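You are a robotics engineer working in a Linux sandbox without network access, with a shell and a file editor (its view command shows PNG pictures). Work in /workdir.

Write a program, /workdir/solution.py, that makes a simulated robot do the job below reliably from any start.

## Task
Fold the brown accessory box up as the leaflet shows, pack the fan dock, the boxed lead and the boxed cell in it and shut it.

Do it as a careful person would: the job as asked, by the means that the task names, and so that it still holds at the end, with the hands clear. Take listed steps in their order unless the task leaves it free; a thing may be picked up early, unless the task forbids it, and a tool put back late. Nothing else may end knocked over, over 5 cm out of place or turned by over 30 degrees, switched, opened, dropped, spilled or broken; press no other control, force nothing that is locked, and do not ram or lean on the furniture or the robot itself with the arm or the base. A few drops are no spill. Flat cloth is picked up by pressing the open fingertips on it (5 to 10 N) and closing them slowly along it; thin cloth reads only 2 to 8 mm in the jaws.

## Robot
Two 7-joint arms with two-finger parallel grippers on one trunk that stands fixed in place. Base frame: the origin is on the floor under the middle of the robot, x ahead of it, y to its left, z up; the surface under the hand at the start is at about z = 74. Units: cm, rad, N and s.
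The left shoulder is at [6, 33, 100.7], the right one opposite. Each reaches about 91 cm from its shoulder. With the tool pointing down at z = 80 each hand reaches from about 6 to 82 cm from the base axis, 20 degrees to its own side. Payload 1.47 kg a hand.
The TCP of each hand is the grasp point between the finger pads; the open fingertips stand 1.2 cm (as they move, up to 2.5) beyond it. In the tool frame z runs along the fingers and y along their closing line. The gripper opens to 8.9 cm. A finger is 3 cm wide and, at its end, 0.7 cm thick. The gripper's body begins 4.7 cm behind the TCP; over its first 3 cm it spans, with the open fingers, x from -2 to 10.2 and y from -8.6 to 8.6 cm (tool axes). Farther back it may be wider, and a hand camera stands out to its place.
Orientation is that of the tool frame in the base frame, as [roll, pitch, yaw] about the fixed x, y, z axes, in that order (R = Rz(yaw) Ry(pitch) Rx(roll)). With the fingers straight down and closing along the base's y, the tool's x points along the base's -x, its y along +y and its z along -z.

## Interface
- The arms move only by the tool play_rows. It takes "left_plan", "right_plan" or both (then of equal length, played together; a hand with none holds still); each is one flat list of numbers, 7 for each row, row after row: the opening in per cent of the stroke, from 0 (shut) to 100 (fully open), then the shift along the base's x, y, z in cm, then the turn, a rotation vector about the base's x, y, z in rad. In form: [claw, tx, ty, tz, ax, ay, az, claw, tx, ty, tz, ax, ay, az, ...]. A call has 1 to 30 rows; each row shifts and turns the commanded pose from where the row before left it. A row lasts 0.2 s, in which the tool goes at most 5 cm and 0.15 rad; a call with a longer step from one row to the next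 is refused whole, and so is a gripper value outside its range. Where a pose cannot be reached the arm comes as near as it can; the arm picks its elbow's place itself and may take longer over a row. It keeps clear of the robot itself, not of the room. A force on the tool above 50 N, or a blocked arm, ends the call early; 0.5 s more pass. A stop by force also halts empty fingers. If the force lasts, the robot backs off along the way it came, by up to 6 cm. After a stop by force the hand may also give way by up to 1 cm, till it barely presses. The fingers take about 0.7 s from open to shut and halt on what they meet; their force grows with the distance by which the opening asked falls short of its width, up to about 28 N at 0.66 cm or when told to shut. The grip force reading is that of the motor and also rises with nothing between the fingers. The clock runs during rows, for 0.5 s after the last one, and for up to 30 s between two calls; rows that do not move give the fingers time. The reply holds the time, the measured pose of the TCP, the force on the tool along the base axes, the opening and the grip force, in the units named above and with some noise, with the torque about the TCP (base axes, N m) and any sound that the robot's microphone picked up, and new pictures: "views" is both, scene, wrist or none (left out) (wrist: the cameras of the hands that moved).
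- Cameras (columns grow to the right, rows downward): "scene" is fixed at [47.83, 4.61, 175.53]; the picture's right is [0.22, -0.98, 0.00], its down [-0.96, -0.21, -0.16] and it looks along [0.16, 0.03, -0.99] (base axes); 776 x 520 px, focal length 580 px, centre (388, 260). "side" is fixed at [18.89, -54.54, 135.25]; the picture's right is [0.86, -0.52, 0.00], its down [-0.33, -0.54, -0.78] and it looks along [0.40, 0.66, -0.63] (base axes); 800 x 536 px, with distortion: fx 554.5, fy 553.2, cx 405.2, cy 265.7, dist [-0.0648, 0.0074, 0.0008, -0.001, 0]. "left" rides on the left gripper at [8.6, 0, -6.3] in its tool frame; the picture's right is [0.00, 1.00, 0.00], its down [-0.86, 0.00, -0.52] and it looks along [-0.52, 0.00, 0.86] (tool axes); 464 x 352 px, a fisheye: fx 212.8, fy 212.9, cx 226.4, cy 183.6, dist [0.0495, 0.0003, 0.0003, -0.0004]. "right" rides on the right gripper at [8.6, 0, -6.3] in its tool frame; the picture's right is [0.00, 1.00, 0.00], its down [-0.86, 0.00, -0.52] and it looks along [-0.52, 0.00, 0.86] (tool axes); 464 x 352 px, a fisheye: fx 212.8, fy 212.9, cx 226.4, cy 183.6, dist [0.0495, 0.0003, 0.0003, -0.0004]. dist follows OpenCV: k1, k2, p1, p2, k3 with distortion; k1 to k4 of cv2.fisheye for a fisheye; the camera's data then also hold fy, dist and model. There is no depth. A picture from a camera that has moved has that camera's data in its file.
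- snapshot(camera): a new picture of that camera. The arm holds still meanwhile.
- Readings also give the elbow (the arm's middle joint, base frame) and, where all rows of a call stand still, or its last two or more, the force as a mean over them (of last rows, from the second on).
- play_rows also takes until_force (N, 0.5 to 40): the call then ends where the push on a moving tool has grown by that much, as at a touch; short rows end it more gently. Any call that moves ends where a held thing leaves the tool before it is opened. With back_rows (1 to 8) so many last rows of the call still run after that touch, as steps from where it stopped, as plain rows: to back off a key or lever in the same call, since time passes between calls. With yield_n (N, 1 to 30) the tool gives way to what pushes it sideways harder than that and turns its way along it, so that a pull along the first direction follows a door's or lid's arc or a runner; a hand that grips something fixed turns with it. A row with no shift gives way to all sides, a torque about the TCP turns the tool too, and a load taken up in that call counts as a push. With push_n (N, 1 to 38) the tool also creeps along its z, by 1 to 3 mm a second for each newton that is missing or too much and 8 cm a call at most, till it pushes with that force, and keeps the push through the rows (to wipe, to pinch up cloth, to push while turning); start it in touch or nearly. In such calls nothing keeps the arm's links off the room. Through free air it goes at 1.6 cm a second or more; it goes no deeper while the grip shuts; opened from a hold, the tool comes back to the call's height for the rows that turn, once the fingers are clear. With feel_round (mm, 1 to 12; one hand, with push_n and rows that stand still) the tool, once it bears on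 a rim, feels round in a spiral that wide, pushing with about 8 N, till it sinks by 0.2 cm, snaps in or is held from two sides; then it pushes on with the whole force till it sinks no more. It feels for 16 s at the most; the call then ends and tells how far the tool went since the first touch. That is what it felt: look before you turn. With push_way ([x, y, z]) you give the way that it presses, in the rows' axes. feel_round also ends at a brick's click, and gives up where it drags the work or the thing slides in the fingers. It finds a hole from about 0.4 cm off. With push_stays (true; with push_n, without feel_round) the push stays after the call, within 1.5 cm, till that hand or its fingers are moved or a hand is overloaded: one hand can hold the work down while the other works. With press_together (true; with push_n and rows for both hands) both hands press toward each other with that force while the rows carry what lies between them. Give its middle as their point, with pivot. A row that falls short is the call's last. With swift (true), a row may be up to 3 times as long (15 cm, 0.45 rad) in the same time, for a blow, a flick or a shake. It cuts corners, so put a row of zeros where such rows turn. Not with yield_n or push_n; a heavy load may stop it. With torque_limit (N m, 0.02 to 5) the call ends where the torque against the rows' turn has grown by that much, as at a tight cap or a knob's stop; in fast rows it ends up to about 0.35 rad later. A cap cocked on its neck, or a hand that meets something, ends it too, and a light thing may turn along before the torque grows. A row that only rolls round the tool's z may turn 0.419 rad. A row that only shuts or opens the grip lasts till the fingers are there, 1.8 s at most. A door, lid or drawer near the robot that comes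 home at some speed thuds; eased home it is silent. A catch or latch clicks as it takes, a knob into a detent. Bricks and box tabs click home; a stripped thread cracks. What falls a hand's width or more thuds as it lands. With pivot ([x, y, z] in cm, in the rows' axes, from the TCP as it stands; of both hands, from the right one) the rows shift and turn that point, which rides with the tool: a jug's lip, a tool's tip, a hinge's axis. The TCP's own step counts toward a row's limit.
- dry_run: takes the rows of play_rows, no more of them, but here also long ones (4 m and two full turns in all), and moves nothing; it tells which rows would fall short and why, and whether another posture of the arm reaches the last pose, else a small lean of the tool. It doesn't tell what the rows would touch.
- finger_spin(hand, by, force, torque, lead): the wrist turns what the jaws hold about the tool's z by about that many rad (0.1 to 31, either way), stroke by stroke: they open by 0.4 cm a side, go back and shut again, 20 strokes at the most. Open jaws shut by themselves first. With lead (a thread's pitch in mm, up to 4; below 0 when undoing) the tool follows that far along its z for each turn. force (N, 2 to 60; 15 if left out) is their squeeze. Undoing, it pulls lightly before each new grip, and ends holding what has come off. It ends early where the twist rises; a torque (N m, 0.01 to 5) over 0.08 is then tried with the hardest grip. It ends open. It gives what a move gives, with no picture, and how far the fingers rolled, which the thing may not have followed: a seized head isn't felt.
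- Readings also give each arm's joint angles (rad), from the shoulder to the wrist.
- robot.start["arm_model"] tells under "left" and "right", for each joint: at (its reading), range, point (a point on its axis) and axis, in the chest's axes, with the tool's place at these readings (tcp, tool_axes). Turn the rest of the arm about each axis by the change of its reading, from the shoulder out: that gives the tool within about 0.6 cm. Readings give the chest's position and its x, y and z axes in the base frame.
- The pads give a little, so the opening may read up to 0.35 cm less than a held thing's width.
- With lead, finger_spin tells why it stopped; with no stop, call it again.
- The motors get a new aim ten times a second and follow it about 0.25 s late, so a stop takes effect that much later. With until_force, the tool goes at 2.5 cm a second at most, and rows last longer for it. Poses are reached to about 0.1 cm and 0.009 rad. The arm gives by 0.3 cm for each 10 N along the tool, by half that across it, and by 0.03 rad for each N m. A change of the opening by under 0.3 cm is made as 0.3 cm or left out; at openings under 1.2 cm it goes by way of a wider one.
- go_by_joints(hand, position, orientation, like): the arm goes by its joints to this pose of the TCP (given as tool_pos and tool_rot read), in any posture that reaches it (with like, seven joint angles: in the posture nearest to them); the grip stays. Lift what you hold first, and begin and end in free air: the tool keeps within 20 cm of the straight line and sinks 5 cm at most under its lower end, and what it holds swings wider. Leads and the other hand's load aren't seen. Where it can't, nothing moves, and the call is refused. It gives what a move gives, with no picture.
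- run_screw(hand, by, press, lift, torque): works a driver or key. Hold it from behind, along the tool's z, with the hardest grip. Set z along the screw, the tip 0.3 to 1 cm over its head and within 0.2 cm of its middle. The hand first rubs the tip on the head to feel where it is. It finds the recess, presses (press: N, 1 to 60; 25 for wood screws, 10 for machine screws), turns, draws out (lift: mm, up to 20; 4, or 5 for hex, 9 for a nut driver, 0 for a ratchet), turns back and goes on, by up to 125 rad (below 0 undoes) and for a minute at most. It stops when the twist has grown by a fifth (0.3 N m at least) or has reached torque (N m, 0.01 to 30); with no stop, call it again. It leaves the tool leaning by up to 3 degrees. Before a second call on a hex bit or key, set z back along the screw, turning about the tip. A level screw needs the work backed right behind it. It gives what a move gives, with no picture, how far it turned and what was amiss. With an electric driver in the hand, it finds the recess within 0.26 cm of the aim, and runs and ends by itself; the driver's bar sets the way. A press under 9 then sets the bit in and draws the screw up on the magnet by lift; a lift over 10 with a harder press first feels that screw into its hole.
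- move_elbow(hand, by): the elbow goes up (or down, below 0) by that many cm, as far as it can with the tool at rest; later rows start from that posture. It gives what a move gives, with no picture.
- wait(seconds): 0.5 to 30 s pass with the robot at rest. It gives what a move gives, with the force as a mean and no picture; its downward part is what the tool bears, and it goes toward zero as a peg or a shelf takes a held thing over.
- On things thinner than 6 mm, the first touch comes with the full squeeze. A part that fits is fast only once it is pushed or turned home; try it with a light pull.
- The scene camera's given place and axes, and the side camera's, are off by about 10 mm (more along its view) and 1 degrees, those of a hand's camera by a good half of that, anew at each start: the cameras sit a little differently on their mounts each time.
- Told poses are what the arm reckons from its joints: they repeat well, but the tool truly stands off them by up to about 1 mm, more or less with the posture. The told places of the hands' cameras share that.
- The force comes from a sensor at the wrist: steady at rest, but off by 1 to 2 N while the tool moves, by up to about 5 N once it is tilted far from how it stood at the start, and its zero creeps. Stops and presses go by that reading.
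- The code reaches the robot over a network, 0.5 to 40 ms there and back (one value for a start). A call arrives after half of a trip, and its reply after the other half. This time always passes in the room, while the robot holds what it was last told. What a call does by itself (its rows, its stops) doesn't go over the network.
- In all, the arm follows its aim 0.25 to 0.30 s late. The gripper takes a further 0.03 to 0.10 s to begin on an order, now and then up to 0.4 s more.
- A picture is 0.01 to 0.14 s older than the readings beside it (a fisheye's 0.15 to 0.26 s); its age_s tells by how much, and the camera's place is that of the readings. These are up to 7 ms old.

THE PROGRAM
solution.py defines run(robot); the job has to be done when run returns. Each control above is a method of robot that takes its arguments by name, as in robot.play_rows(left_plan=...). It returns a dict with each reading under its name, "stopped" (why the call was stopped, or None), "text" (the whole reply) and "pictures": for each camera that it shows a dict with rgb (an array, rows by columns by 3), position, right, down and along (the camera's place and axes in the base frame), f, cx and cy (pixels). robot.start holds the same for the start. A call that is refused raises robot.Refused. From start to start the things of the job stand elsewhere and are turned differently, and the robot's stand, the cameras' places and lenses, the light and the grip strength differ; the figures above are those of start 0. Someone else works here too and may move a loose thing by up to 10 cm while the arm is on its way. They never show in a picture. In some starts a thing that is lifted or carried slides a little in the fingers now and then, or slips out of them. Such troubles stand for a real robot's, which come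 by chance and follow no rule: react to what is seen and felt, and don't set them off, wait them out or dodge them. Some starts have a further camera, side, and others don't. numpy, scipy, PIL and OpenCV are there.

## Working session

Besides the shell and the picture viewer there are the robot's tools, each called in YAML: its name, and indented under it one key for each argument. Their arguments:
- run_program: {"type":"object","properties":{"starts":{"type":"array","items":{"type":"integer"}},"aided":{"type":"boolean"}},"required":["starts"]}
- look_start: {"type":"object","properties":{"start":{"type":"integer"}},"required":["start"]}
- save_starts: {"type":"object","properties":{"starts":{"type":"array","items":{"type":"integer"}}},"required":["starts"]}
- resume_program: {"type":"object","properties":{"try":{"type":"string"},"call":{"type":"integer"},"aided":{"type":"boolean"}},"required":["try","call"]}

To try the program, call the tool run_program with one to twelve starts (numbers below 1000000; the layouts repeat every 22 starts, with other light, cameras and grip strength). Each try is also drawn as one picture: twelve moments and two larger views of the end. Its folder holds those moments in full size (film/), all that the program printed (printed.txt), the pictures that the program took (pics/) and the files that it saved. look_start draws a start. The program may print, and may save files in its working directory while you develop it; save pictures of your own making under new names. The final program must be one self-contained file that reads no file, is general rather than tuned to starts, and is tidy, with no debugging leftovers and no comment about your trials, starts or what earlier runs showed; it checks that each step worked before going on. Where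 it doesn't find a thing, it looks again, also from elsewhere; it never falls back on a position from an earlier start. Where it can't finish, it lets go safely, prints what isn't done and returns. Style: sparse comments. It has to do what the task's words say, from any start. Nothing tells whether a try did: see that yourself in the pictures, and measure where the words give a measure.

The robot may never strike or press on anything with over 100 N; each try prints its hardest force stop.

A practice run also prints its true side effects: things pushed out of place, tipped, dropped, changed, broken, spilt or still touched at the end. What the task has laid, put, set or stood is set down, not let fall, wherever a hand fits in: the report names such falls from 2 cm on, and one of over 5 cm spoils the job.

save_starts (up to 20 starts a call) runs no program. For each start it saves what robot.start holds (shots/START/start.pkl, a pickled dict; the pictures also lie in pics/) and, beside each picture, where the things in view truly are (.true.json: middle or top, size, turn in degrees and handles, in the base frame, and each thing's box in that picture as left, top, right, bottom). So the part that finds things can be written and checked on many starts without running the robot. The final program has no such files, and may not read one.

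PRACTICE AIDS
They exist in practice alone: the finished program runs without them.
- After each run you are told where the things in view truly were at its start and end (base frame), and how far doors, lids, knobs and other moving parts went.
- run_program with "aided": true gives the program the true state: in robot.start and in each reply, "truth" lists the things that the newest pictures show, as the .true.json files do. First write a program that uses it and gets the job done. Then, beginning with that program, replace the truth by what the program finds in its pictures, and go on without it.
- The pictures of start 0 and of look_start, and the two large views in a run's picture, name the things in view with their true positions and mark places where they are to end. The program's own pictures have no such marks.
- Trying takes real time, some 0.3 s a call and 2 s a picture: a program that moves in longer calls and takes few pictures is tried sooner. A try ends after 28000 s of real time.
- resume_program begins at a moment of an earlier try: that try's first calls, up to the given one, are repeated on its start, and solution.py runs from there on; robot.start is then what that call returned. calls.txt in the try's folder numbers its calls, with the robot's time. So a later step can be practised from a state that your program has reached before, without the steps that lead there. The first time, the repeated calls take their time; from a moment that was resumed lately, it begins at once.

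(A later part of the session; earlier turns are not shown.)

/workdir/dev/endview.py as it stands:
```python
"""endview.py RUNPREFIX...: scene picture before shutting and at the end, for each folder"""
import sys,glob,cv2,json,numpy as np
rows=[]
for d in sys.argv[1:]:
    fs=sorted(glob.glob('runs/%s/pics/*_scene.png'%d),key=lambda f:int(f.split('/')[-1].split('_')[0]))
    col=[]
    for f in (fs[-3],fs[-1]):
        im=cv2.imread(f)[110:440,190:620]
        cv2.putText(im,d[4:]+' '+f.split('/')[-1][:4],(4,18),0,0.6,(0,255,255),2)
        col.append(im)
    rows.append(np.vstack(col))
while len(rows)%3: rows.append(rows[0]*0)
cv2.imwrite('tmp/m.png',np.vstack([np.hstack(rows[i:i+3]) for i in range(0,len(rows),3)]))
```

View /workdir/tmp/m.png

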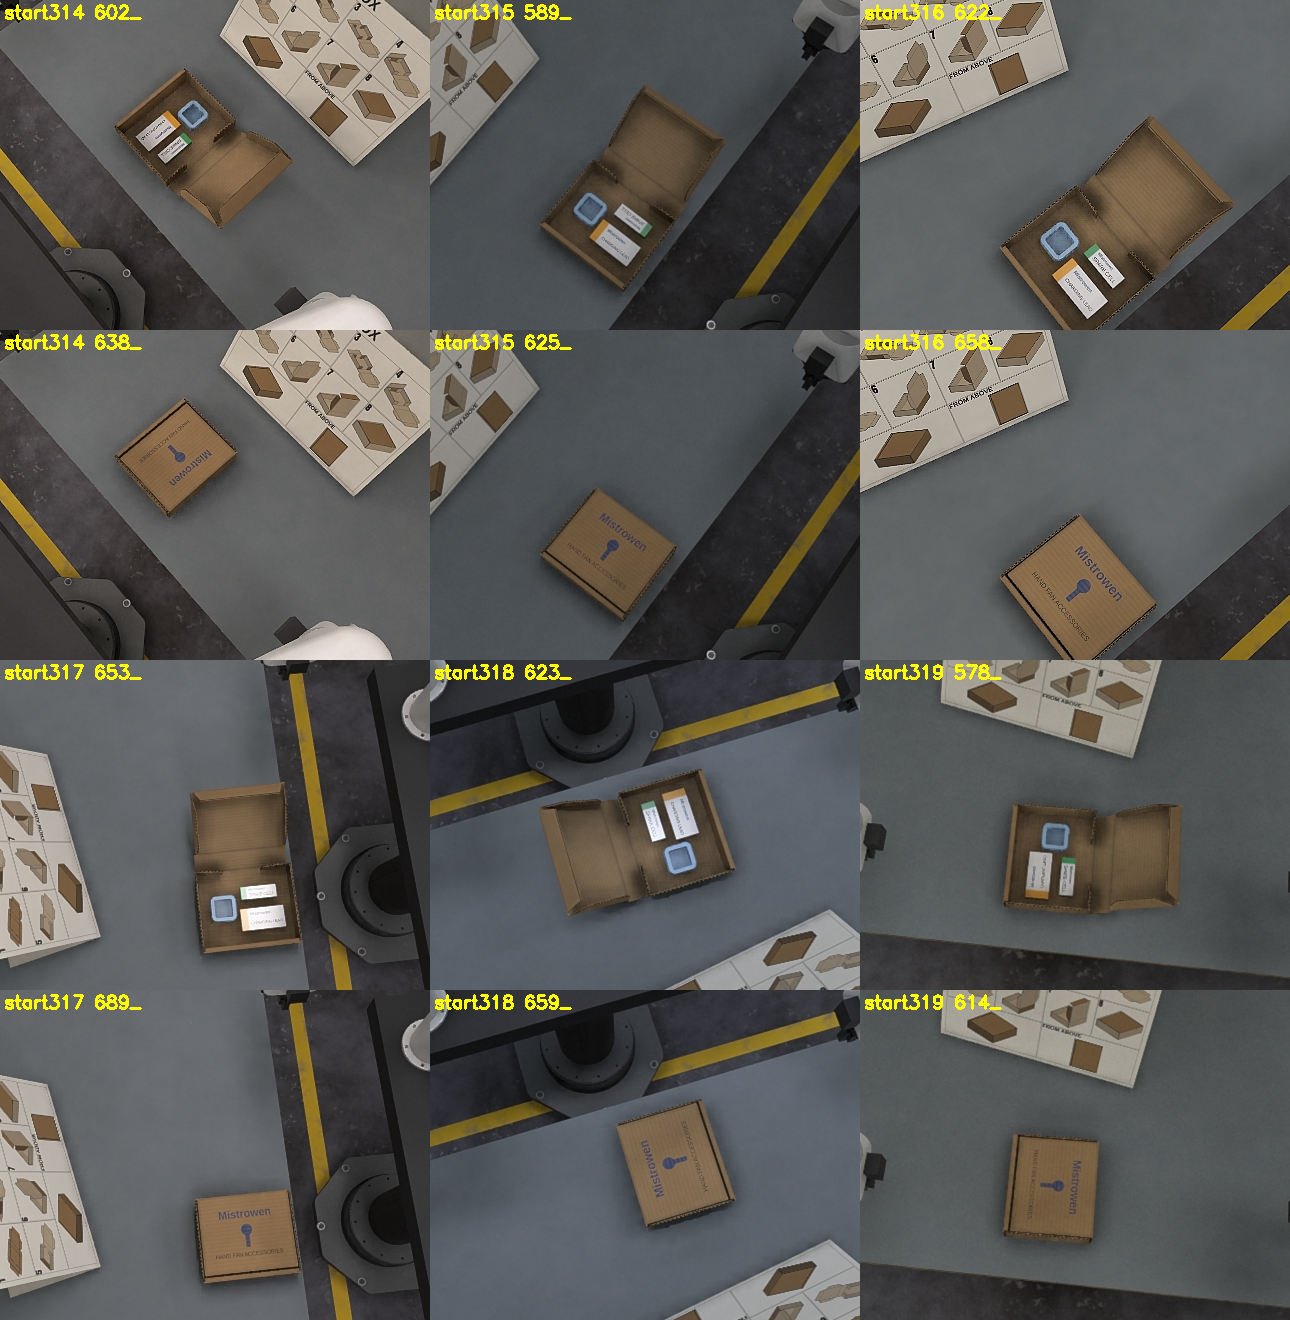

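run_program:
  starts: [320,321,322,323,324,335]

```text
start 320: the program ran to its end; ended at 925 s after 572 calls; force stops 0; side effects: none; picture: runs/105_start320/film.png
truly, at the start (base frame, cm): brown accessory box middle [62.7, 8.6, 74.1], turned -171.0 degrees; fan dock middle [74.4, 31.9, 75.0], turned 18.0 degrees; brown accessory box inside top [62.8, 8.5, 74.3], turned -171.0 degrees; boxed lead middle [57.5, 45.1, 74.9], turned 125.0 degrees; boxed cell middle [74.3, -31.0, 75.0], turned 99.0 degrees; brown accessory box right front ear middle [49.1, 17.4, 74.1], turned to -0.0 degrees (shut 90.0, open 0.0); brown accessory box inner wall middle [60.2, 24.6, 74.1], turned to -0.0 degrees (shut 90.0, open 0.0); brown accessory box wall top middle [60.6, 21.9, 74.1], turned to -0.0 degrees (shut 90.0, open 0.0); brown accessory box front wall middle [61.1, 19.1, 74.1], turned to -0.0 degrees (shut 90.0, open 0.0); brown accessory box right side middle [50.8, 6.7, 74.1], turned to 0.0 degrees (shut 90.0, open 0.0); brown accessory box right back ear middle [52.4, -3.7, 74.1], turned to 0.0 degrees (shut 90.0, open 0.0); brown accessory box right lid wing middle [55.1, -13.9, 74.1], turned to 0.0 degrees (shut 90.0, open 0.0); brown accessory box left front ear middle [73.0, 21.1, 74.1], turned to -0.0 degrees (shut 90.0, open 0.0); brown accessory box left side middle [74.7, 10.5, 74.1], turned to 0.0 degrees (shut 90.0, open 0.0); brown accessory box back wall middle [64.4, -1.9, 74.1], turned to -0.0 degrees (shut 90.0, open 0.0); brown accessory box lid middle [66.0, -11.9, 74.1], turned to 0.0 degrees (shut 90.0, open 0.0)
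truly, at the end (base frame, cm): brown accessory box middle [53.0, 5.9, 74.1], turned -180.0 degrees; fan dock middle [57.8, 6.0, 75.3], turned 0.0 degrees; brown accessory box inside top [53.0, 5.7, 74.3], turned -180.0 degrees; boxed lead middle [50.0, 8.2, 75.2], turned -180.0 degrees; boxed cell middle [50.0, 2.6, 75.3], turned -179.0 degrees; brown accessory box wall top middle [53.0, 13.8, 79.1], turned to 82.2 degrees (shut 90.0, open 0.0); brown accessory box front wall middle [53.0, 14.1, 76.6], turned to 89.5 degrees (shut 90.0, open 0.0); brown accessory box inner wall middle [53.0, 13.4, 76.7], turned to 96.9 degrees (shut 90.0, open 0.0); brown accessory box lid flap middle [53.0, 12.9, 76.9], turned to 86.7 degrees (shut 90.0, open 0.0); brown accessory box left front ear middle [59.7, 13.8, 76.6], turned to 89.6 degrees (shut 90.0, open 0.0); brown accessory box right side middle [43.3, 5.9, 76.6], turned to 89.5 degrees (shut 90.0, open 0.0); brown accessory box right lid wing middle [44.0, 5.5, 77.1], turned to 96.6 degrees (shut 90.0, open 0.0); brown accessory box lid middle [53.0, 5.2, 79.0], turned to 93.0 degrees (shut 90.0, open 0.0); brown accessory box back wall middle [53.0, -2.4, 76.6], turned to 87.5 degrees (shut 90.0, open 0.0); brown accessory box left lid wing middle [62.1, 5.5, 77.1], turned to 93.8 degrees (shut 90.0, open 0.0); brown accessory box left side middle [62.7, 6.0, 76.6], turned to 89.7 degrees (shut 90.0, open 0.0)
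truly, parts that move: brown accessory box right front ear turns from 90 (shut) to 0 (open) degrees: -0 at the start, -4.2 to 135.4 on the way, 89.6 at the end; brown accessory box inner wall turns from 90 (shut) to 0 (open) degrees: -0 at the start, -2.5 to 109.7 on the way, 96.9 at the end; brown accessory box wall top turns from 90 (shut) to 0 (open) degrees: -0 at the start, -0 to 125.9 on the way, 82.2 at the end; brown accessory box front wall turns from 90 (shut) to 0 (open) degrees: -0 at the start, -0 to 90.9 on the way, 89.5 at the end; brown accessory box right side turns from 90 (shut) to 0 (open) degrees: 0 at the start, 0 to 136.6 on the way, 89.5 at the end; brown accessory box right back ear turns from 90 (shut) to 0 (open) degrees: 0 at the start, -4.2 to 155.6 on the way, 89.7 at the end; brown accessory box right lid wing turns from 90 (shut) to 0 (open) degrees: 0 at the start, 0 to 162.7 on the way, 96.6 at the end; brown accessory box left front ear turns from 90 (shut) to 0 (open) degrees: -0 at the start, -2.7 to 135.9 on the way, 89.6 at the end
The box is folded, packed and shut.

start 321: the program ran to its end; ended at 1032 s after 639 calls; force stops 0; side effects: none; picture: runs/105_start321/film.png
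truly, at the start (base frame, cm): brown accessory box middle [52.4, 8.8, 74.1], turned -179.0 degrees; fan dock middle [73.7, 24.1, 75.0], turned -61.0 degrees; brown accessory box inside top [52.4, 8.6, 74.3], turned -179.0 degrees; boxed lead middle [55.5, 40.9, 74.9], turned 156.0 degrees; boxed cell middle [46.1, -42.6, 75.0], turned -155.0 degrees; brown accessory box right lid wing middle [41.6, -12.4, 74.1], turned to 0.0 degrees (shut 90.0, open 0.0); brown accessory box lid middle [52.7, -11.9, 74.1], turned to 0.0 degrees (shut 90.0, open 0.0); brown accessory box inner wall middle [52.2, 24.9, 74.1], turned to -0.0 degrees (shut 90.0, open 0.0); brown accessory box wall top middle [52.2, 22.2, 74.1], turned to -0.0 degrees (shut 90.0, open 0.0); brown accessory box front wall middle [52.2, 19.4, 74.1], turned to -0.0 degrees (shut 90.0, open 0.0); brown accessory box right front ear middle [40.1, 19.3, 74.1], turned to -0.0 degrees (shut 90.0, open 0.0); brown accessory box right back ear middle [40.5, -2.0, 74.1], turned to 0.0 degrees (shut 90.0, open 0.0); brown accessory box lid flap middle [52.9, -21.6, 74.1], turned to 0.0 degrees (shut 90.0, open 0.0); brown accessory box back wall middle [52.6, -1.8, 74.1], turned to -0.0 degrees (shut 90.0, open 0.0); brown accessory box left lid wing middle [63.8, -12.1, 74.1], turned to 0.0 degrees (shut 90.0, open 0.0); brown accessory box right side middle [40.3, 8.6, 74.1], turned to 0.0 degrees (shut 90.0, open 0.0)
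truly, at the end (base frame, cm): brown accessory box middle [52.4, 5.9, 74.1], turned -179.0 degrees; fan dock middle [57.1, 5.9, 75.3], turned -89.0 degrees; brown accessory box inside top [52.4, 5.7, 74.3], turned -179.0 degrees; boxed lead middle [49.0, 8.2, 75.2], turned -179.0 degrees; boxed cell middle [49.4, 2.7, 75.3], turned -179.0 degrees; brown accessory box wall top middle [52.4, 13.7, 79.1], turned to 82.3 degrees (shut 90.0, open 0.0); brown accessory box right front ear middle [45.6, 13.6, 76.6], turned to 89.6 degrees (shut 90.0, open 0.0); brown accessory box front wall middle [52.4, 14.0, 76.6], turned to 89.5 degrees (shut 90.0, open 0.0); brown accessory box inner wall middle [52.4, 13.3, 76.7], turned to 96.8 degrees (shut 90.0, open 0.0); brown accessory box lid flap middle [52.4, 12.9, 77.1], turned to 87.5 degrees (shut 90.0, open 0.0); brown accessory box left front ear middle [59.1, 13.8, 76.6], turned to 89.6 degrees (shut 90.0, open 0.0); brown accessory box right lid wing middle [43.4, 5.4, 77.2], turned to 95.9 degrees (shut 90.0, open 0.0); brown accessory box right side middle [42.8, 5.7, 76.6], turned to 89.5 degrees (shut 90.0, open 0.0); brown accessory box lid middle [52.5, 5.1, 79.1], turned to 92.1 degrees (shut 90.0, open 0.0); brown accessory box right back ear middle [45.6, -2.1, 76.6], turned to 89.6 degrees (shut 90.0, open 0.0); brown accessory box back wall middle [52.5, -2.4, 76.6], turned to 87.4 degrees (shut 90.0, open 0.0)
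truly, parts that move: brown accessory box right lid wing turns from 90 (shut) to 0 (open) degrees: 0 at the start, 0 to 161.6 on the way, 95.9 at the end; brown accessory box lid turns from 90 (shut) to 0 (open) degrees: 0 at the start, -0.6 to 92.1 on the way, 92.1 at the end; brown accessory box inner wall turns from 90 (shut) to 0 (open) degrees: -0 at the start, -1.5 to 110 on the way, 96.8 at the end; brown accessory box wall top turns from 90 (shut) to 0 (open) degrees: -0 at the start, -0 to 128.9 on the way, 82.3 at the end; brown accessory box front wall turns from 90 (shut) to 0 (open) degrees: -0 at the start, -0 to 90.5 on the way, 89.5 at the end; brown accessory box right front ear turns from 90 (shut) to 0 (open) degrees: -0 at the start, -4.2 to 133.7 on the way, 89.6 at the end; brown accessory box right back ear turns from 90 (shut) to 0 (open) degrees: 0 at the start, -4.2 to 157.4 on the way, 89.6 at the end; brown accessory box lid flap turns from 90 (shut) to 0 (open) degrees: 0 at the start, -0.1 to 140.9 on the way, 87.5 at the end
The box is folded, packed and shut.

start 322: the program ran to its end; ended at 1021 s after 620 calls; force stops 1, the hardest at 50 N; side effects: none; picture: runs/105_start322/film.png
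truly, at the start (base frame, cm): brown accessory box middle [59.5, 16.0, 74.1], turned -177.0 degrees; fan dock middle [46.0, 44.8, 75.0], turned 109.0 degrees; brown accessory box inside top [59.5, 15.9, 74.3], turned -177.0 degrees; boxed lead middle [56.3, 41.9, 74.9], turned -46.0 degrees; boxed cell middle [44.4, -25.9, 75.0], turned 85.0 degrees; brown accessory box right lid wing middle [49.5, -5.5, 74.1], turned to 0.0 degrees (shut 90.0, open 0.0); brown accessory box right back ear middle [47.9, 4.9, 74.1], turned to 0.0 degrees (shut 90.0, open 0.0); brown accessory box lid middle [60.5, -4.7, 74.1], turned to 0.0 degrees (shut 90.0, open 0.0); brown accessory box lid flap middle [61.0, -14.3, 74.1], turned to 0.0 degrees (shut 90.0, open 0.0); brown accessory box back wall middle [60.0, 5.4, 74.1], turned to -0.0 degrees (shut 90.0, open 0.0); brown accessory box inner wall middle [58.6, 32.2, 74.1], turned to -0.0 degrees (shut 90.0, open 0.0); brown accessory box right front ear middle [46.8, 26.2, 74.1], turned to -0.0 degrees (shut 90.0, open 0.0); brown accessory box wall top middle [58.8, 29.4, 74.1], turned to -0.0 degrees (shut 90.0, open 0.0); brown accessory box right side middle [47.4, 15.4, 74.1], turned to 0.0 degrees (shut 90.0, open 0.0); brown accessory box front wall middle [58.9, 26.7, 74.1], turned to -0.0 degrees (shut 90.0, open 0.0); brown accessory box left lid wing middle [71.6, -4.4, 74.1], turned to 0.0 degrees (shut 90.0, open 0.0)
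truly, at the end (base frame, cm): brown accessory box middle [54.3, 6.0, 74.1], turned 179.0 degrees; fan dock middle [58.8, 5.8, 75.3], turned 88.0 degrees; brown accessory box inside top [54.3, 5.9, 74.3], turned 179.0 degrees; boxed lead middle [51.0, 8.4, 75.2], turned -2.0 degrees; boxed cell middle [50.8, 3.1, 75.3], turned -1.0 degrees; brown accessory box right front ear middle [47.7, 14.0, 76.6], turned to 89.6 degrees (shut 90.0, open 0.0); brown accessory box wall top middle [54.4, 13.9, 79.1], turned to 83.0 degrees (shut 90.0, open 0.0); brown accessory box front wall middle [54.4, 14.2, 76.6], turned to 89.5 degrees (shut 90.0, open 0.0); brown accessory box inner wall middle [54.4, 13.5, 76.7], turned to 96.1 degrees (shut 90.0, open 0.0); brown accessory box lid flap middle [54.4, 13.0, 76.9], turned to 86.7 degrees (shut 90.0, open 0.0); brown accessory box left front ear middle [61.1, 13.7, 76.6], turned to 89.6 degrees (shut 90.0, open 0.0); brown accessory box right side middle [44.6, 6.2, 76.6], turned to 89.5 degrees (shut 90.0, open 0.0); brown accessory box right lid wing middle [45.3, 5.8, 77.1], turned to 98.5 degrees (shut 90.0, open 0.0); brown accessory box lid middle [54.2, 5.3, 79.0], turned to 93.1 degrees (shut 90.0, open 0.0); brown accessory box back wall middle [54.1, -2.2, 76.6], turned to 87.5 degrees (shut 90.0, open 0.0); brown accessory box left lid wing middle [63.2, 5.5, 77.1], turned to 98.3 degrees (shut 90.0, open 0.0)
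truly, parts that move: brown accessory box right lid wing turns from 90 (shut) to 0 (open) degrees: 0 at the start, 0 to 165.9 on the way, 98.5 at the end; brown accessory box right back ear turns from 90 (shut) to 0 (open) degrees: 0 at the start, -3 to 158.3 on the way, 89.9 at the end; brown accessory box lid turns from 90 (shut) to 0 (open) degrees: 0 at the start, -0.4 to 93.1 on the way, 93.1 at the end; brown accessory box lid flap turns from 90 (shut) to 0 (open) degrees: 0 at the start, 0 to 141.3 on the way, 86.7 at the end; brown accessory box back wall turns from 90 (shut) to 0 (open) degrees: -0 at the start, -0.2 to 90.6 on the way, 87.5 at the end; brown accessory box inner wall turns from 90 (shut) to 0 (open) degrees: -0 at the start, -2.7 to 110 on the way, 96.1 at the end; brown accessory box right front ear turns from 90 (shut) to 0 (open) degrees: -0 at the start, -3 to 132.5 on the way, 89.6 at the end; brown accessory box wall top turns from 90 (shut) to 0 (open) degrees: -0 at the start, -0 to 127.5 on the way, 83 at the end
The box is folded, packed and shut.

start 323: the program ran to its end; ended at 984 s after 609 calls; force stops 0; side effects: none; picture: runs/105_start323/film.png
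truly, at the start (base frame, cm): brown accessory box middle [50.4, 3.4, 74.1], turned -179.0 degrees; fan dock middle [59.9, 38.9, 75.0], turned -147.0 degrees; brown accessory box inside top [50.4, 3.2, 74.3], turned -179.0 degrees; boxed lead middle [33.5, 31.4, 74.9], turned 109.0 degrees; boxed cell middle [57.9, -45.1, 75.0], turned -151.0 degrees; brown accessory box right lid wing middle [39.6, -17.8, 74.1], turned to 0.0 degrees (shut 90.0, open 0.0); brown accessory box lid middle [50.6, -17.4, 74.1], turned to 0.0 degrees (shut 90.0, open 0.0); brown accessory box right back ear middle [38.4, -7.3, 74.1], turned to 0.0 degrees (shut 90.0, open 0.0); brown accessory box back wall middle [50.5, -7.3, 74.1], turned to -0.0 degrees (shut 90.0, open 0.0); brown accessory box lid flap middle [50.7, -27.0, 74.1], turned to 0.0 degrees (shut 90.0, open 0.0); brown accessory box right front ear middle [38.2, 14.0, 74.1], turned to -0.0 degrees (shut 90.0, open 0.0); brown accessory box inner wall middle [50.2, 19.5, 74.1], turned to -0.0 degrees (shut 90.0, open 0.0); brown accessory box wall top middle [50.3, 16.8, 74.1], turned to -0.0 degrees (shut 90.0, open 0.0); brown accessory box left lid wing middle [61.7, -17.5, 74.1], turned to 0.0 degrees (shut 90.0, open 0.0); brown accessory box right side middle [38.3, 3.2, 74.1], turned to 0.0 degrees (shut 90.0, open 0.0); brown accessory box front wall middle [50.3, 14.0, 74.1], turned to -0.0 degrees (shut 90.0, open 0.0)
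truly, at the end (base frame, cm): brown accessory box middle [45.9, 5.9, 74.1], turned -179.0 degrees; fan dock middle [50.6, 6.0, 75.3], turned -178.0 degrees; brown accessory box inside top [45.9, 5.8, 74.3], turned -179.0 degrees; boxed lead middle [42.6, 8.1, 75.2], turned -179.0 degrees; boxed cell middle [42.5, 2.8, 75.3], turned 1.0 degrees; brown accessory box wall top middle [45.7, 13.8, 79.1], turned to 81.3 degrees (shut 90.0, open 0.0); brown accessory box front wall middle [45.7, 14.1, 76.6], turned to 89.5 degrees (shut 90.0, open 0.0); brown accessory box right front ear middle [39.0, 13.6, 76.6], turned to 89.6 degrees (shut 90.0, open 0.0); brown accessory box inner wall middle [45.7, 13.4, 76.7], turned to 97.7 degrees (shut 90.0, open 0.0); brown accessory box lid flap middle [45.7, 13.0, 77.0], turned to 86.9 degrees (shut 90.0, open 0.0); brown accessory box left front ear middle [52.4, 14.0, 76.6], turned to 89.6 degrees (shut 90.0, open 0.0); brown accessory box lid middle [45.9, 5.2, 79.0], turned to 92.8 degrees (shut 90.0, open 0.0); brown accessory box right lid wing middle [37.0, 5.3, 77.1], turned to 97.5 degrees (shut 90.0, open 0.0); brown accessory box right side middle [36.2, 5.7, 76.6], turned to 89.5 degrees (shut 90.0, open 0.0); brown accessory box left lid wing middle [54.9, 5.8, 77.1], turned to 97.6 degrees (shut 90.0, open 0.0); brown accessory box left side middle [55.6, 6.2, 76.6], turned to 89.5 degrees (shut 90.0, open 0.0)
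truly, parts that move: brown accessory box right lid wing turns from 90 (shut) to 0 (open) degrees: 0 at the start, 0 to 164.1 on the way, 97.5 at the end; brown accessory box lid turns from 90 (shut) to 0 (open) degrees: 0 at the start, -0.4 to 92.8 on the way, 92.8 at the end; brown accessory box right back ear turns from 90 (shut) to 0 (open) degrees: 0 at the start, -6 to 157.4 on the way, 91.8 at the end; brown accessory box back wall turns from 90 (shut) to 0 (open) degrees: -0 at the start, -0.3 to 90.6 on the way, 87.5 at the end; brown accessory box lid flap turns from 90 (shut) to 0 (open) degrees: 0 at the start, -0.1 to 142.7 on the way, 86.9 at the end; brown accessory box right front ear turns from 90 (shut) to 0 (open) degrees: -0 at the start, -6 to 134.3 on the way, 89.6 at the end; brown accessory box inner wall turns from 90 (shut) to 0 (open) degrees: -0 at the start, -2.9 to 106.8 on the way, 97.7 at the end; brown accessory box wall top turns from 90 (shut) to 0 (open) degrees: -0 at the start, -0 to 129.5 on the way, 81.3 at the end
The box is folded, packed and shut.

start 324: the program ran to its end; ended at 956 s after 595 calls; force stops 0; side effects: none; picture: runs/105_start324/film.png
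truly, at the start (base frame, cm): brown accessory box middle [61.2, 18.3, 74.1], turned 146.0 degrees; fan dock middle [65.5, 48.2, 75.0], turned 16.0 degrees; brown accessory box inside top [61.1, 18.1, 74.3], turned 146.0 degrees; boxed lead middle [83.9, 41.8, 74.9], turned 7.0 degrees; boxed cell middle [78.4, -25.8, 75.0], turned -6.0 degrees; brown accessory box right front ear middle [57.1, 33.9, 74.1], turned to -0.0 degrees (shut 90.0, open 0.0); brown accessory box lid flap middle [44.2, -7.0, 74.1], turned to 0.0 degrees (shut 90.0, open 0.0); brown accessory box lid middle [49.6, 1.0, 74.1], turned to 0.0 degrees (shut 90.0, open 0.0); brown accessory box right side middle [51.1, 25.0, 74.1], turned to 0.0 degrees (shut 90.0, open 0.0); brown accessory box left lid wing middle [58.6, -5.4, 74.1], turned to 0.0 degrees (shut 90.0, open 0.0); brown accessory box right lid wing middle [40.2, 7.0, 74.1], turned to 0.0 degrees (shut 90.0, open 0.0); brown accessory box back wall middle [55.2, 9.4, 74.1], turned to -0.0 degrees (shut 90.0, open 0.0); brown accessory box wall top middle [68.6, 29.4, 74.1], turned to -0.0 degrees (shut 90.0, open 0.0); brown accessory box front wall middle [67.1, 27.1, 74.1], turned to -0.0 degrees (shut 90.0, open 0.0); brown accessory box inner wall middle [70.2, 31.7, 74.1], turned to -0.0 degrees (shut 90.0, open 0.0); brown accessory box left back ear middle [65.3, 2.7, 74.1], turned to 0.0 degrees (shut 90.0, open 0.0)
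truly, at the end (base frame, cm): brown accessory box middle [53.5, 6.0, 74.1], turned -179.0 degrees; fan dock middle [58.5, 6.1, 75.3], turned 0.0 degrees; boxed lead middle [50.5, 8.1, 75.2], turned 0.0 degrees; boxed cell middle [50.4, 2.7, 75.3], turned 0.0 degrees; brown accessory box right front ear middle [46.7, 13.7, 76.6], turned to 89.6 degrees (shut 90.0, open 0.0); brown accessory box wall top middle [53.4, 13.8, 79.1], turned to 81.2 degrees (shut 90.0, open 0.0); brown accessory box front wall middle [53.4, 14.1, 76.6], turned to 89.5 degrees (shut 90.0, open 0.0); brown accessory box inner wall middle [53.4, 13.4, 76.7], turned to 97.9 degrees (shut 90.0, open 0.0); brown accessory box lid flap middle [53.4, 13.0, 77.2], turned to 87.6 degrees (shut 90.0, open 0.0); brown accessory box left front ear middle [60.2, 13.9, 76.6], turned to 89.6 degrees (shut 90.0, open 0.0); brown accessory box right lid wing middle [44.6, 5.5, 77.3], turned to 97.1 degrees (shut 90.0, open 0.0); brown accessory box right side middle [43.9, 5.8, 76.6], turned to 89.5 degrees (shut 90.0, open 0.0); brown accessory box lid middle [53.5, 5.2, 79.1], turned to 92.0 degrees (shut 90.0, open 0.0); brown accessory box back wall middle [53.6, -2.3, 76.6], turned to 87.4 degrees (shut 90.0, open 0.0); brown accessory box left lid wing middle [62.5, 5.7, 77.3], turned to 97.1 degrees (shut 90.0, open 0.0); brown accessory box left side middle [63.2, 6.1, 76.6], turned to 89.5 degrees (shut 90.0, open 0.0)
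truly, parts that move: brown accessory box right front ear turns from 90 (shut) to 0 (open) degrees: -0 at the start, -2.2 to 135.1 on the way, 89.6 at the end; brown accessory box lid flap turns from 90 (shut) to 0 (open) degrees: 0 at the start, 0 to 140.8 on the way, 87.6 at the end; brown accessory box lid turns from 90 (shut) to 0 (open) degrees: 0 at the start, -0.7 to 92 on the way, 92 at the end; brown accessory box right side turns from 90 (shut) to 0 (open) degrees: 0 at the start, 0 to 135.5 on the way, 89.5 at the end; brown accessory box left lid wing turns from 90 (shut) to 0 (open) degrees: 0 at the start, 0 to 163.7 on the way, 97.1 at the end; brown accessory box right lid wing turns from 90 (shut) to 0 (open) degrees: 0 at the start, 0 to 163.4 on the way, 97.1 at the end; brown accessory box back wall turns from 90 (shut) to 0 (open) degrees: -0 at the start, -0.3 to 90.6 on the way, 87.4 at the end; brown accessory box wall top turns from 90 (shut) to 0 (open) degrees: -0 at the start, -0 to 125.3 on the way, 81.2 at the end
The box is folded, packed and shut.

start 335: the program ran to its end; ended at 1090 s after 677 calls; force stops 0; side effects: none; picture: runs/105_start335/film.png
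truly, at the start (base frame, cm): brown accessory box middle [59.8, -8.0, 74.1], turned -152.0 degrees; fan dock middle [72.7, 14.6, 75.0], turned 23.0 degrees; brown accessory box inside top [59.9, -8.2, 74.3], turned -152.0 degrees; boxed lead middle [61.1, 20.4, 74.9], turned 114.0 degrees; boxed cell middle [51.5, -32.1, 75.0], turned -154.0 degrees; brown accessory box right side middle [49.1, -13.7, 74.1], turned to 0.0 degrees (shut 90.0, open 0.0); brown accessory box right front ear middle [44.1, -4.2, 74.1], turned to -0.0 degrees (shut 90.0, open 0.0); brown accessory box right back ear middle [54.1, -23.0, 74.1], turned to 0.0 degrees (shut 90.0, open 0.0); brown accessory box inner wall middle [52.3, 6.2, 74.1], turned to -0.0 degrees (shut 90.0, open 0.0); brown accessory box wall top middle [53.6, 3.8, 74.1], turned to -0.0 degrees (shut 90.0, open 0.0); brown accessory box front wall middle [54.9, 1.4, 74.1], turned to -0.0 degrees (shut 90.0, open 0.0); brown accessory box back wall middle [64.8, -17.4, 74.1], turned to -0.0 degrees (shut 90.0, open 0.0); brown accessory box right lid wing middle [59.8, -31.8, 74.1], turned to 0.0 degrees (shut 90.0, open 0.0); brown accessory box left front ear middle [65.5, 7.1, 74.1], turned to -0.0 degrees (shut 90.0, open 0.0); brown accessory box lid middle [69.5, -26.4, 74.1], turned to 0.0 degrees (shut 90.0, open 0.0); brown accessory box left side middle [70.5, -2.4, 74.1], turned to 0.0 degrees (shut 90.0, open 0.0)
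truly, at the end (base frame, cm): brown accessory box middle [54.0, 5.7, 74.1], turned -180.0 degrees; fan dock middle [58.7, 5.5, 75.3], turned 1.0 degrees; brown accessory box inside top [54.0, 5.6, 74.3], turned -180.0 degrees; boxed lead middle [50.9, 8.0, 75.2], turned 180.0 degrees; brown accessory box wall top middle [54.0, 13.6, 79.1], turned to 81.4 degrees (shut 90.0, open 0.0); brown accessory box front wall middle [54.0, 13.9, 76.6], turned to 89.5 degrees (shut 90.0, open 0.0); brown accessory box inner wall middle [54.0, 13.2, 76.7], turned to 97.7 degrees (shut 90.0, open 0.0); brown accessory box lid flap middle [54.0, 12.8, 76.9], turned to 86.7 degrees (shut 90.0, open 0.0); brown accessory box left front ear middle [60.8, 13.6, 76.6], turned to 89.6 degrees (shut 90.0, open 0.0); brown accessory box right side middle [44.4, 5.7, 76.6], turned to 89.5 degrees (shut 90.0, open 0.0); brown accessory box right lid wing middle [45.1, 5.3, 77.1], turned to 98.4 degrees (shut 90.0, open 0.0); brown accessory box lid middle [54.0, 5.0, 79.0], turned to 93.0 degrees (shut 90.0, open 0.0); brown accessory box back wall middle [54.0, -2.5, 76.6], turned to 87.6 degrees (shut 90.0, open 0.0); brown accessory box left lid wing middle [63.0, 5.3, 77.1], turned to 97.4 degrees (shut 90.0, open 0.0); brown accessory box left side middle [63.7, 5.7, 76.6], turned to 89.6 degrees (shut 90.0, open 0.0); brown accessory box left back ear middle [61.0, -2.1, 76.6], turned to 90.1 degrees (shut 90.0, open 0.0)
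truly, parts that move: brown accessory box right side turns from 90 (shut) to 0 (open) degrees: 0 at the start, 0 to 136.4 on the way, 89.5 at the end; brown accessory box right front ear turns from 90 (shut) to 0 (open) degrees: -0 at the start, -4 to 135.5 on the way, 89.6 at the end; brown accessory box right back ear turns from 90 (shut) to 0 (open) degrees: 0 at the start, -3.9 to 156.5 on the way, 90 at the end; brown accessory box inner wall turns from 90 (shut) to 0 (open) degrees: -0 at the start, -1.2 to 109.5 on the way, 97.7 at the end; brown accessory box wall top turns from 90 (shut) to 0 (open) degrees: -0 at the start, -0 to 127.2 on the way, 81.4 at the end; brown accessory box front wall turns from 90 (shut) to 0 (open) degrees: -0 at the start, -0 to 91.4 on the way, 89.5 at the end; brown accessory box back wall turns from 90 (shut) to 0 (open) degrees: -0 at the start, -0.2 to 90.6 on the way, 87.6 at the end; brown accessory box right lid wing turns from 90 (shut) to 0 (open) degrees: 0 at the start, 0 to 165.7 on the way, 98.4 at the end
The box is folded, packed and shut.
```

```bash
cd /workdir && python3 dev/endview.py 105_start32{0..4} 105_start335; grep -n -i "stop\|force" runs/105_start322/calls.txt | head; cat runs/105_start322/printed.txt
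```

```text
The box is folded, packed and shut.
```

View /workdir/tmp/m.png

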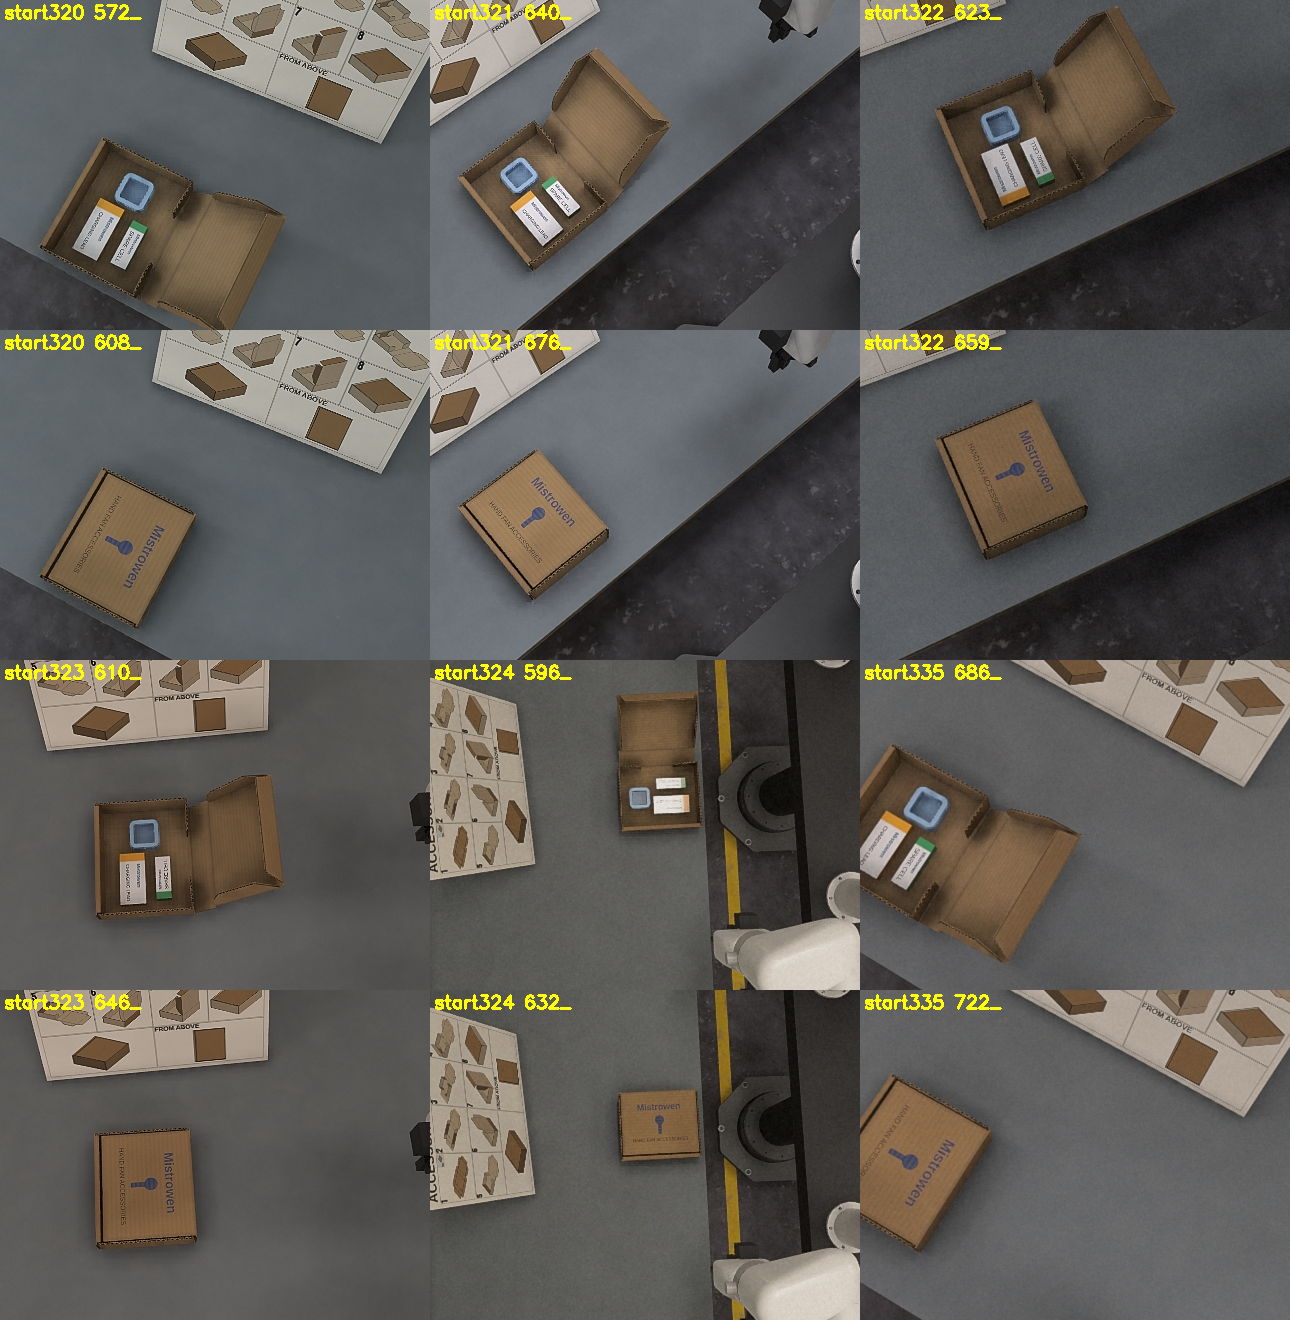

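run_program:
  starts: [325,326,327,328,329,330,331,332,333,334]

```text
start 325: the program ran to its end; ended at 973 s after 613 calls; force stops 0; side effects: none; picture: runs/106_start325/film.png
truly, at the start (base frame, cm): brown accessory box middle [56.8, -7.0, 74.1], turned 176.0 degrees; fan dock middle [63.1, 23.7, 75.0], turned 93.0 degrees; brown accessory box inside top [56.8, -7.1, 74.3], turned 176.0 degrees; boxed lead middle [49.3, 20.2, 74.9], turned -150.0 degrees; boxed cell middle [66.6, -43.3, 75.0], turned 151.0 degrees; brown accessory box right back ear middle [44.1, -16.7, 74.1], turned to 0.0 degrees (shut 90.0, open 0.0); brown accessory box right lid wing middle [44.4, -27.2, 74.1], turned to 0.0 degrees (shut 90.0, open 0.0); brown accessory box right side middle [44.7, -6.2, 74.1], turned to 0.0 degrees (shut 90.0, open 0.0); brown accessory box back wall middle [56.1, -17.6, 74.1], turned to -0.0 degrees (shut 90.0, open 0.0); brown accessory box lid middle [55.5, -27.6, 74.1], turned to 0.0 degrees (shut 90.0, open 0.0); brown accessory box right front ear middle [45.5, 4.6, 74.1], turned to -0.0 degrees (shut 90.0, open 0.0); brown accessory box inner wall middle [57.9, 9.2, 74.1], turned to -0.0 degrees (shut 90.0, open 0.0); brown accessory box wall top middle [57.7, 6.4, 74.1], turned to -0.0 degrees (shut 90.0, open 0.0); brown accessory box lid flap middle [54.8, -37.3, 74.1], turned to 0.0 degrees (shut 90.0, open 0.0); brown accessory box front wall middle [57.5, 3.6, 74.1], turned to -0.0 degrees (shut 90.0, open 0.0); brown accessory box left lid wing middle [66.5, -28.7, 74.1], turned to 0.0 degrees (shut 90.0, open 0.0)
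truly, at the end (base frame, cm): brown accessory box middle [53.8, 5.8, 74.1], turned -180.0 degrees; fan dock middle [58.7, 5.6, 75.3], turned 89.0 degrees; brown accessory box inside top [53.8, 5.6, 74.3], turned -180.0 degrees; boxed lead middle [50.6, 8.1, 75.2], turned 179.0 degrees; boxed cell middle [50.7, 2.8, 75.3], turned 180.0 degrees; brown accessory box right front ear middle [47.1, 13.6, 76.6], turned to 89.6 degrees (shut 90.0, open 0.0); brown accessory box wall top middle [53.8, 13.6, 79.1], turned to 82.4 degrees (shut 90.0, open 0.0); brown accessory box front wall middle [53.8, 14.0, 76.6], turned to 89.5 degrees (shut 90.0, open 0.0); brown accessory box inner wall middle [53.8, 13.2, 76.7], turned to 96.7 degrees (shut 90.0, open 0.0); brown accessory box lid flap middle [53.8, 12.8, 76.9], turned to 86.9 degrees (shut 90.0, open 0.0); brown accessory box left front ear middle [60.6, 13.6, 76.6], turned to 89.6 degrees (shut 90.0, open 0.0); brown accessory box right side middle [44.2, 5.8, 76.6], turned to 89.6 degrees (shut 90.0, open 0.0); brown accessory box right lid wing middle [44.9, 5.4, 77.1], turned to 98.7 degrees (shut 90.0, open 0.0); brown accessory box lid middle [53.8, 5.1, 79.0], turned to 92.9 degrees (shut 90.0, open 0.0); brown accessory box right back ear middle [46.9, -2.0, 76.6], turned to 90.6 degrees (shut 90.0, open 0.0); brown accessory box back wall middle [53.9, -2.5, 76.6], turned to 87.6 degrees (shut 90.0, open 0.0)
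truly, parts that move: brown accessory box right back ear turns from 90 (shut) to 0 (open) degrees: 0 at the start, -3.8 to 158 on the way, 90.6 at the end; brown accessory box right lid wing turns from 90 (shut) to 0 (open) degrees: 0 at the start, 0 to 166.2 on the way, 98.7 at the end; brown accessory box right side turns from 90 (shut) to 0 (open) degrees: 0 at the start, 0 to 136.4 on the way, 89.6 at the end; brown accessory box back wall turns from 90 (shut) to 0 (open) degrees: -0 at the start, -0.2 to 90.7 on the way, 87.6 at the end; brown accessory box lid turns from 90 (shut) to 0 (open) degrees: 0 at the start, -0.4 to 92.9 on the way, 92.9 at the end; brown accessory box right front ear turns from 90 (shut) to 0 (open) degrees: -0 at the start, -3.8 to 133.9 on the way, 89.6 at the end; brown accessory box inner wall turns from 90 (shut) to 0 (open) degrees: -0 at the start, -3.2 to 109.7 on the way, 96.7 at the end; brown accessory box wall top turns from 90 (shut) to 0 (open) degrees: -0 at the start, -0 to 125.7 on the way, 82.4 at the end
The box is folded, packed and shut.

start 326: the program ran to its end; ended at 976 s after 594 calls; force stops 0; side effects: none; picture: runs/106_start326/film.png
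truly, at the start (base frame, cm): brown accessory box middle [58.1, -4.8, 74.1], turned 44.0 degrees; fan dock middle [75.1, 29.9, 75.0], turned -30.0 degrees; brown accessory box inside top [58.0, -4.6, 74.3], turned 44.0 degrees; boxed lead middle [57.5, 36.4, 74.9], turned 76.0 degrees; boxed cell middle [63.3, -35.2, 75.0], turned -67.0 degrees; brown accessory box left side middle [49.4, -13.1, 74.1], turned to 0.0 degrees (shut 90.0, open 0.0); brown accessory box left back ear middle [42.1, -5.5, 74.1], turned to 0.0 degrees (shut 90.0, open 0.0); brown accessory box lid flap middle [37.2, 17.2, 74.1], turned to 0.0 degrees (shut 90.0, open 0.0); brown accessory box left front ear middle [56.8, -20.9, 74.1], turned to -0.0 degrees (shut 90.0, open 0.0); brown accessory box lid middle [43.8, 10.2, 74.1], turned to -0.0 degrees (shut 90.0, open 0.0); brown accessory box right lid wing middle [51.6, 18.1, 74.1], turned to 0.0 degrees (shut 90.0, open 0.0); brown accessory box back wall middle [50.8, 2.9, 74.1], turned to -0.0 degrees (shut 90.0, open 0.0); brown accessory box left lid wing middle [35.6, 2.8, 74.1], turned to 0.0 degrees (shut 90.0, open 0.0); brown accessory box front wall middle [65.5, -12.4, 74.1], turned to -0.0 degrees (shut 90.0, open 0.0); brown accessory box right back ear middle [59.6, 11.2, 74.1], turned to 0.0 degrees (shut 90.0, open 0.0); brown accessory box wall top middle [67.4, -14.5, 74.1], turned to -0.0 degrees (shut 90.0, open 0.0)
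truly, at the end (base frame, cm): brown accessory box middle [52.4, -6.0, 74.1], turned 0.0 degrees; fan dock middle [57.5, -6.1, 75.3], turned 0.0 degrees; brown accessory box inside top [52.4, -5.8, 74.3], turned 0.0 degrees; boxed lead middle [49.3, -8.3, 75.2], turned 0.0 degrees; boxed cell middle [49.2, -2.5, 75.3], turned 0.0 degrees; brown accessory box wall top middle [52.4, -13.9, 79.1], turned to 83.4 degrees (shut 90.0, open 0.0); brown accessory box left front ear middle [45.6, -13.8, 76.6], turned to 89.6 degrees (shut 90.0, open 0.0); brown accessory box front wall middle [52.4, -14.2, 76.6], turned to 89.4 degrees (shut 90.0, open 0.0); brown accessory box inner wall middle [52.4, -13.5, 76.7], turned to 95.7 degrees (shut 90.0, open 0.0); brown accessory box lid flap middle [52.4, -13.0, 77.1], turned to 87.3 degrees (shut 90.0, open 0.0); brown accessory box right front ear middle [59.1, -13.9, 76.6], turned to 89.6 degrees (shut 90.0, open 0.0); brown accessory box left lid wing middle [43.5, -5.6, 77.2], turned to 97.4 degrees (shut 90.0, open 0.0); brown accessory box left side middle [42.8, -5.9, 76.6], turned to 89.5 degrees (shut 90.0, open 0.0); brown accessory box lid middle [52.4, -5.3, 79.1], turned to 92.3 degrees (shut 90.0, open 0.0); brown accessory box left back ear middle [45.6, 1.9, 76.6], turned to 89.4 degrees (shut 90.0, open 0.0); brown accessory box back wall middle [52.5, 2.3, 76.6], turned to 87.4 degrees (shut 90.0, open 0.0)
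truly, parts that move: brown accessory box left side turns from 90 (shut) to 0 (open) degrees: 0 at the start, 0 to 137.6 on the way, 89.5 at the end; brown accessory box left back ear turns from 90 (shut) to 0 (open) degrees: 0 at the start, -6.3 to 155.7 on the way, 89.4 at the end; brown accessory box lid flap turns from 90 (shut) to 0 (open) degrees: 0 at the start, 0 to 139.7 on the way, 87.3 at the end; brown accessory box left front ear turns from 90 (shut) to 0 (open) degrees: -0 at the start, -6.4 to 136.7 on the way, 89.6 at the end; brown accessory box lid turns from 90 (shut) to 0 (open) degrees: -0 at the start, -0.6 to 92.3 on the way, 92.3 at the end; brown accessory box right lid wing turns from 90 (shut) to 0 (open) degrees: 0 at the start, 0 to 164 on the way, 97.4 at the end; brown accessory box back wall turns from 90 (shut) to 0 (open) degrees: -0 at the start, -0.2 to 90.6 on the way, 87.4 at the end; brown accessory box left lid wing turns from 90 (shut) to 0 (open) degrees: 0 at the start, 0 to 164 on the way, 97.4 at the end
The box is folded, packed and shut.

start 327: the program ran to its end; ended at 993 s after 635 calls; force stops 0; side effects: none; picture: runs/106_start327/film.png
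truly, at the start (base frame, cm): brown accessory box middle [46.9, 7.2, 74.1], turned -161.0 degrees; fan dock middle [61.2, 30.1, 75.0], turned -90.0 degrees; brown accessory box inside top [47.0, 7.0, 74.3], turned -161.0 degrees; boxed lead middle [75.3, 40.8, 74.9], turned -102.0 degrees; boxed cell middle [62.5, -48.2, 75.0], turned -175.0 degrees; brown accessory box right back ear middle [39.0, -6.8, 74.1], turned to 0.0 degrees (shut 90.0, open 0.0); brown accessory box back wall middle [50.4, -2.9, 74.1], turned to -0.0 degrees (shut 90.0, open 0.0); brown accessory box right lid wing middle [43.4, -16.3, 74.1], turned to 0.0 degrees (shut 90.0, open 0.0); brown accessory box lid middle [53.7, -12.4, 74.1], turned to 0.0 degrees (shut 90.0, open 0.0); brown accessory box inner wall middle [41.6, 22.4, 74.1], turned to -0.0 degrees (shut 90.0, open 0.0); brown accessory box right side middle [35.5, 3.2, 74.1], turned to 0.0 degrees (shut 90.0, open 0.0); brown accessory box wall top middle [42.5, 19.8, 74.1], turned to -0.0 degrees (shut 90.0, open 0.0); brown accessory box lid flap middle [56.9, -21.5, 74.1], turned to 0.0 degrees (shut 90.0, open 0.0); brown accessory box front wall middle [43.5, 17.2, 74.1], turned to -0.0 degrees (shut 90.0, open 0.0); brown accessory box left lid wing middle [64.3, -9.1, 74.1], turned to 0.0 degrees (shut 90.0, open 0.0); brown accessory box left back ear middle [61.8, 1.1, 74.1], turned to 0.0 degrees (shut 90.0, open 0.0)
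truly, at the end (base frame, cm): brown accessory box middle [46.4, 5.9, 74.1], turned -179.0 degrees; fan dock middle [51.1, 5.9, 75.3], turned -89.0 degrees; brown accessory box inside top [46.4, 5.7, 74.3], turned -179.0 degrees; boxed lead middle [42.3, 8.2, 75.2], turned -180.0 degrees; boxed cell middle [43.6, 2.7, 75.3], turned -179.0 degrees; brown accessory box wall top middle [46.2, 13.8, 79.1], turned to 81.0 degrees (shut 90.0, open 0.0); brown accessory box front wall middle [46.2, 14.1, 76.6], turned to 89.5 degrees (shut 90.0, open 0.0); brown accessory box right front ear middle [39.5, 13.6, 76.6], turned to 89.6 degrees (shut 90.0, open 0.0); brown accessory box inner wall middle [46.3, 13.4, 76.7], turned to 98.1 degrees (shut 90.0, open 0.0); brown accessory box lid flap middle [46.3, 12.9, 77.0], turned to 87.2 degrees (shut 90.0, open 0.0); brown accessory box left front ear middle [53.0, 13.9, 76.6], turned to 89.6 degrees (shut 90.0, open 0.0); brown accessory box lid middle [46.4, 5.2, 79.0], turned to 92.5 degrees (shut 90.0, open 0.0); brown accessory box right lid wing middle [37.4, 5.4, 77.2], turned to 97.0 degrees (shut 90.0, open 0.0); brown accessory box right side middle [36.7, 5.7, 76.6], turned to 90.0 degrees (shut 90.0, open 0.0); brown accessory box left lid wing middle [55.4, 5.7, 77.2], turned to 96.3 degrees (shut 90.0, open 0.0); brown accessory box left side middle [56.0, 6.1, 76.6], turned to 90.5 degrees (shut 90.0, open 0.0)
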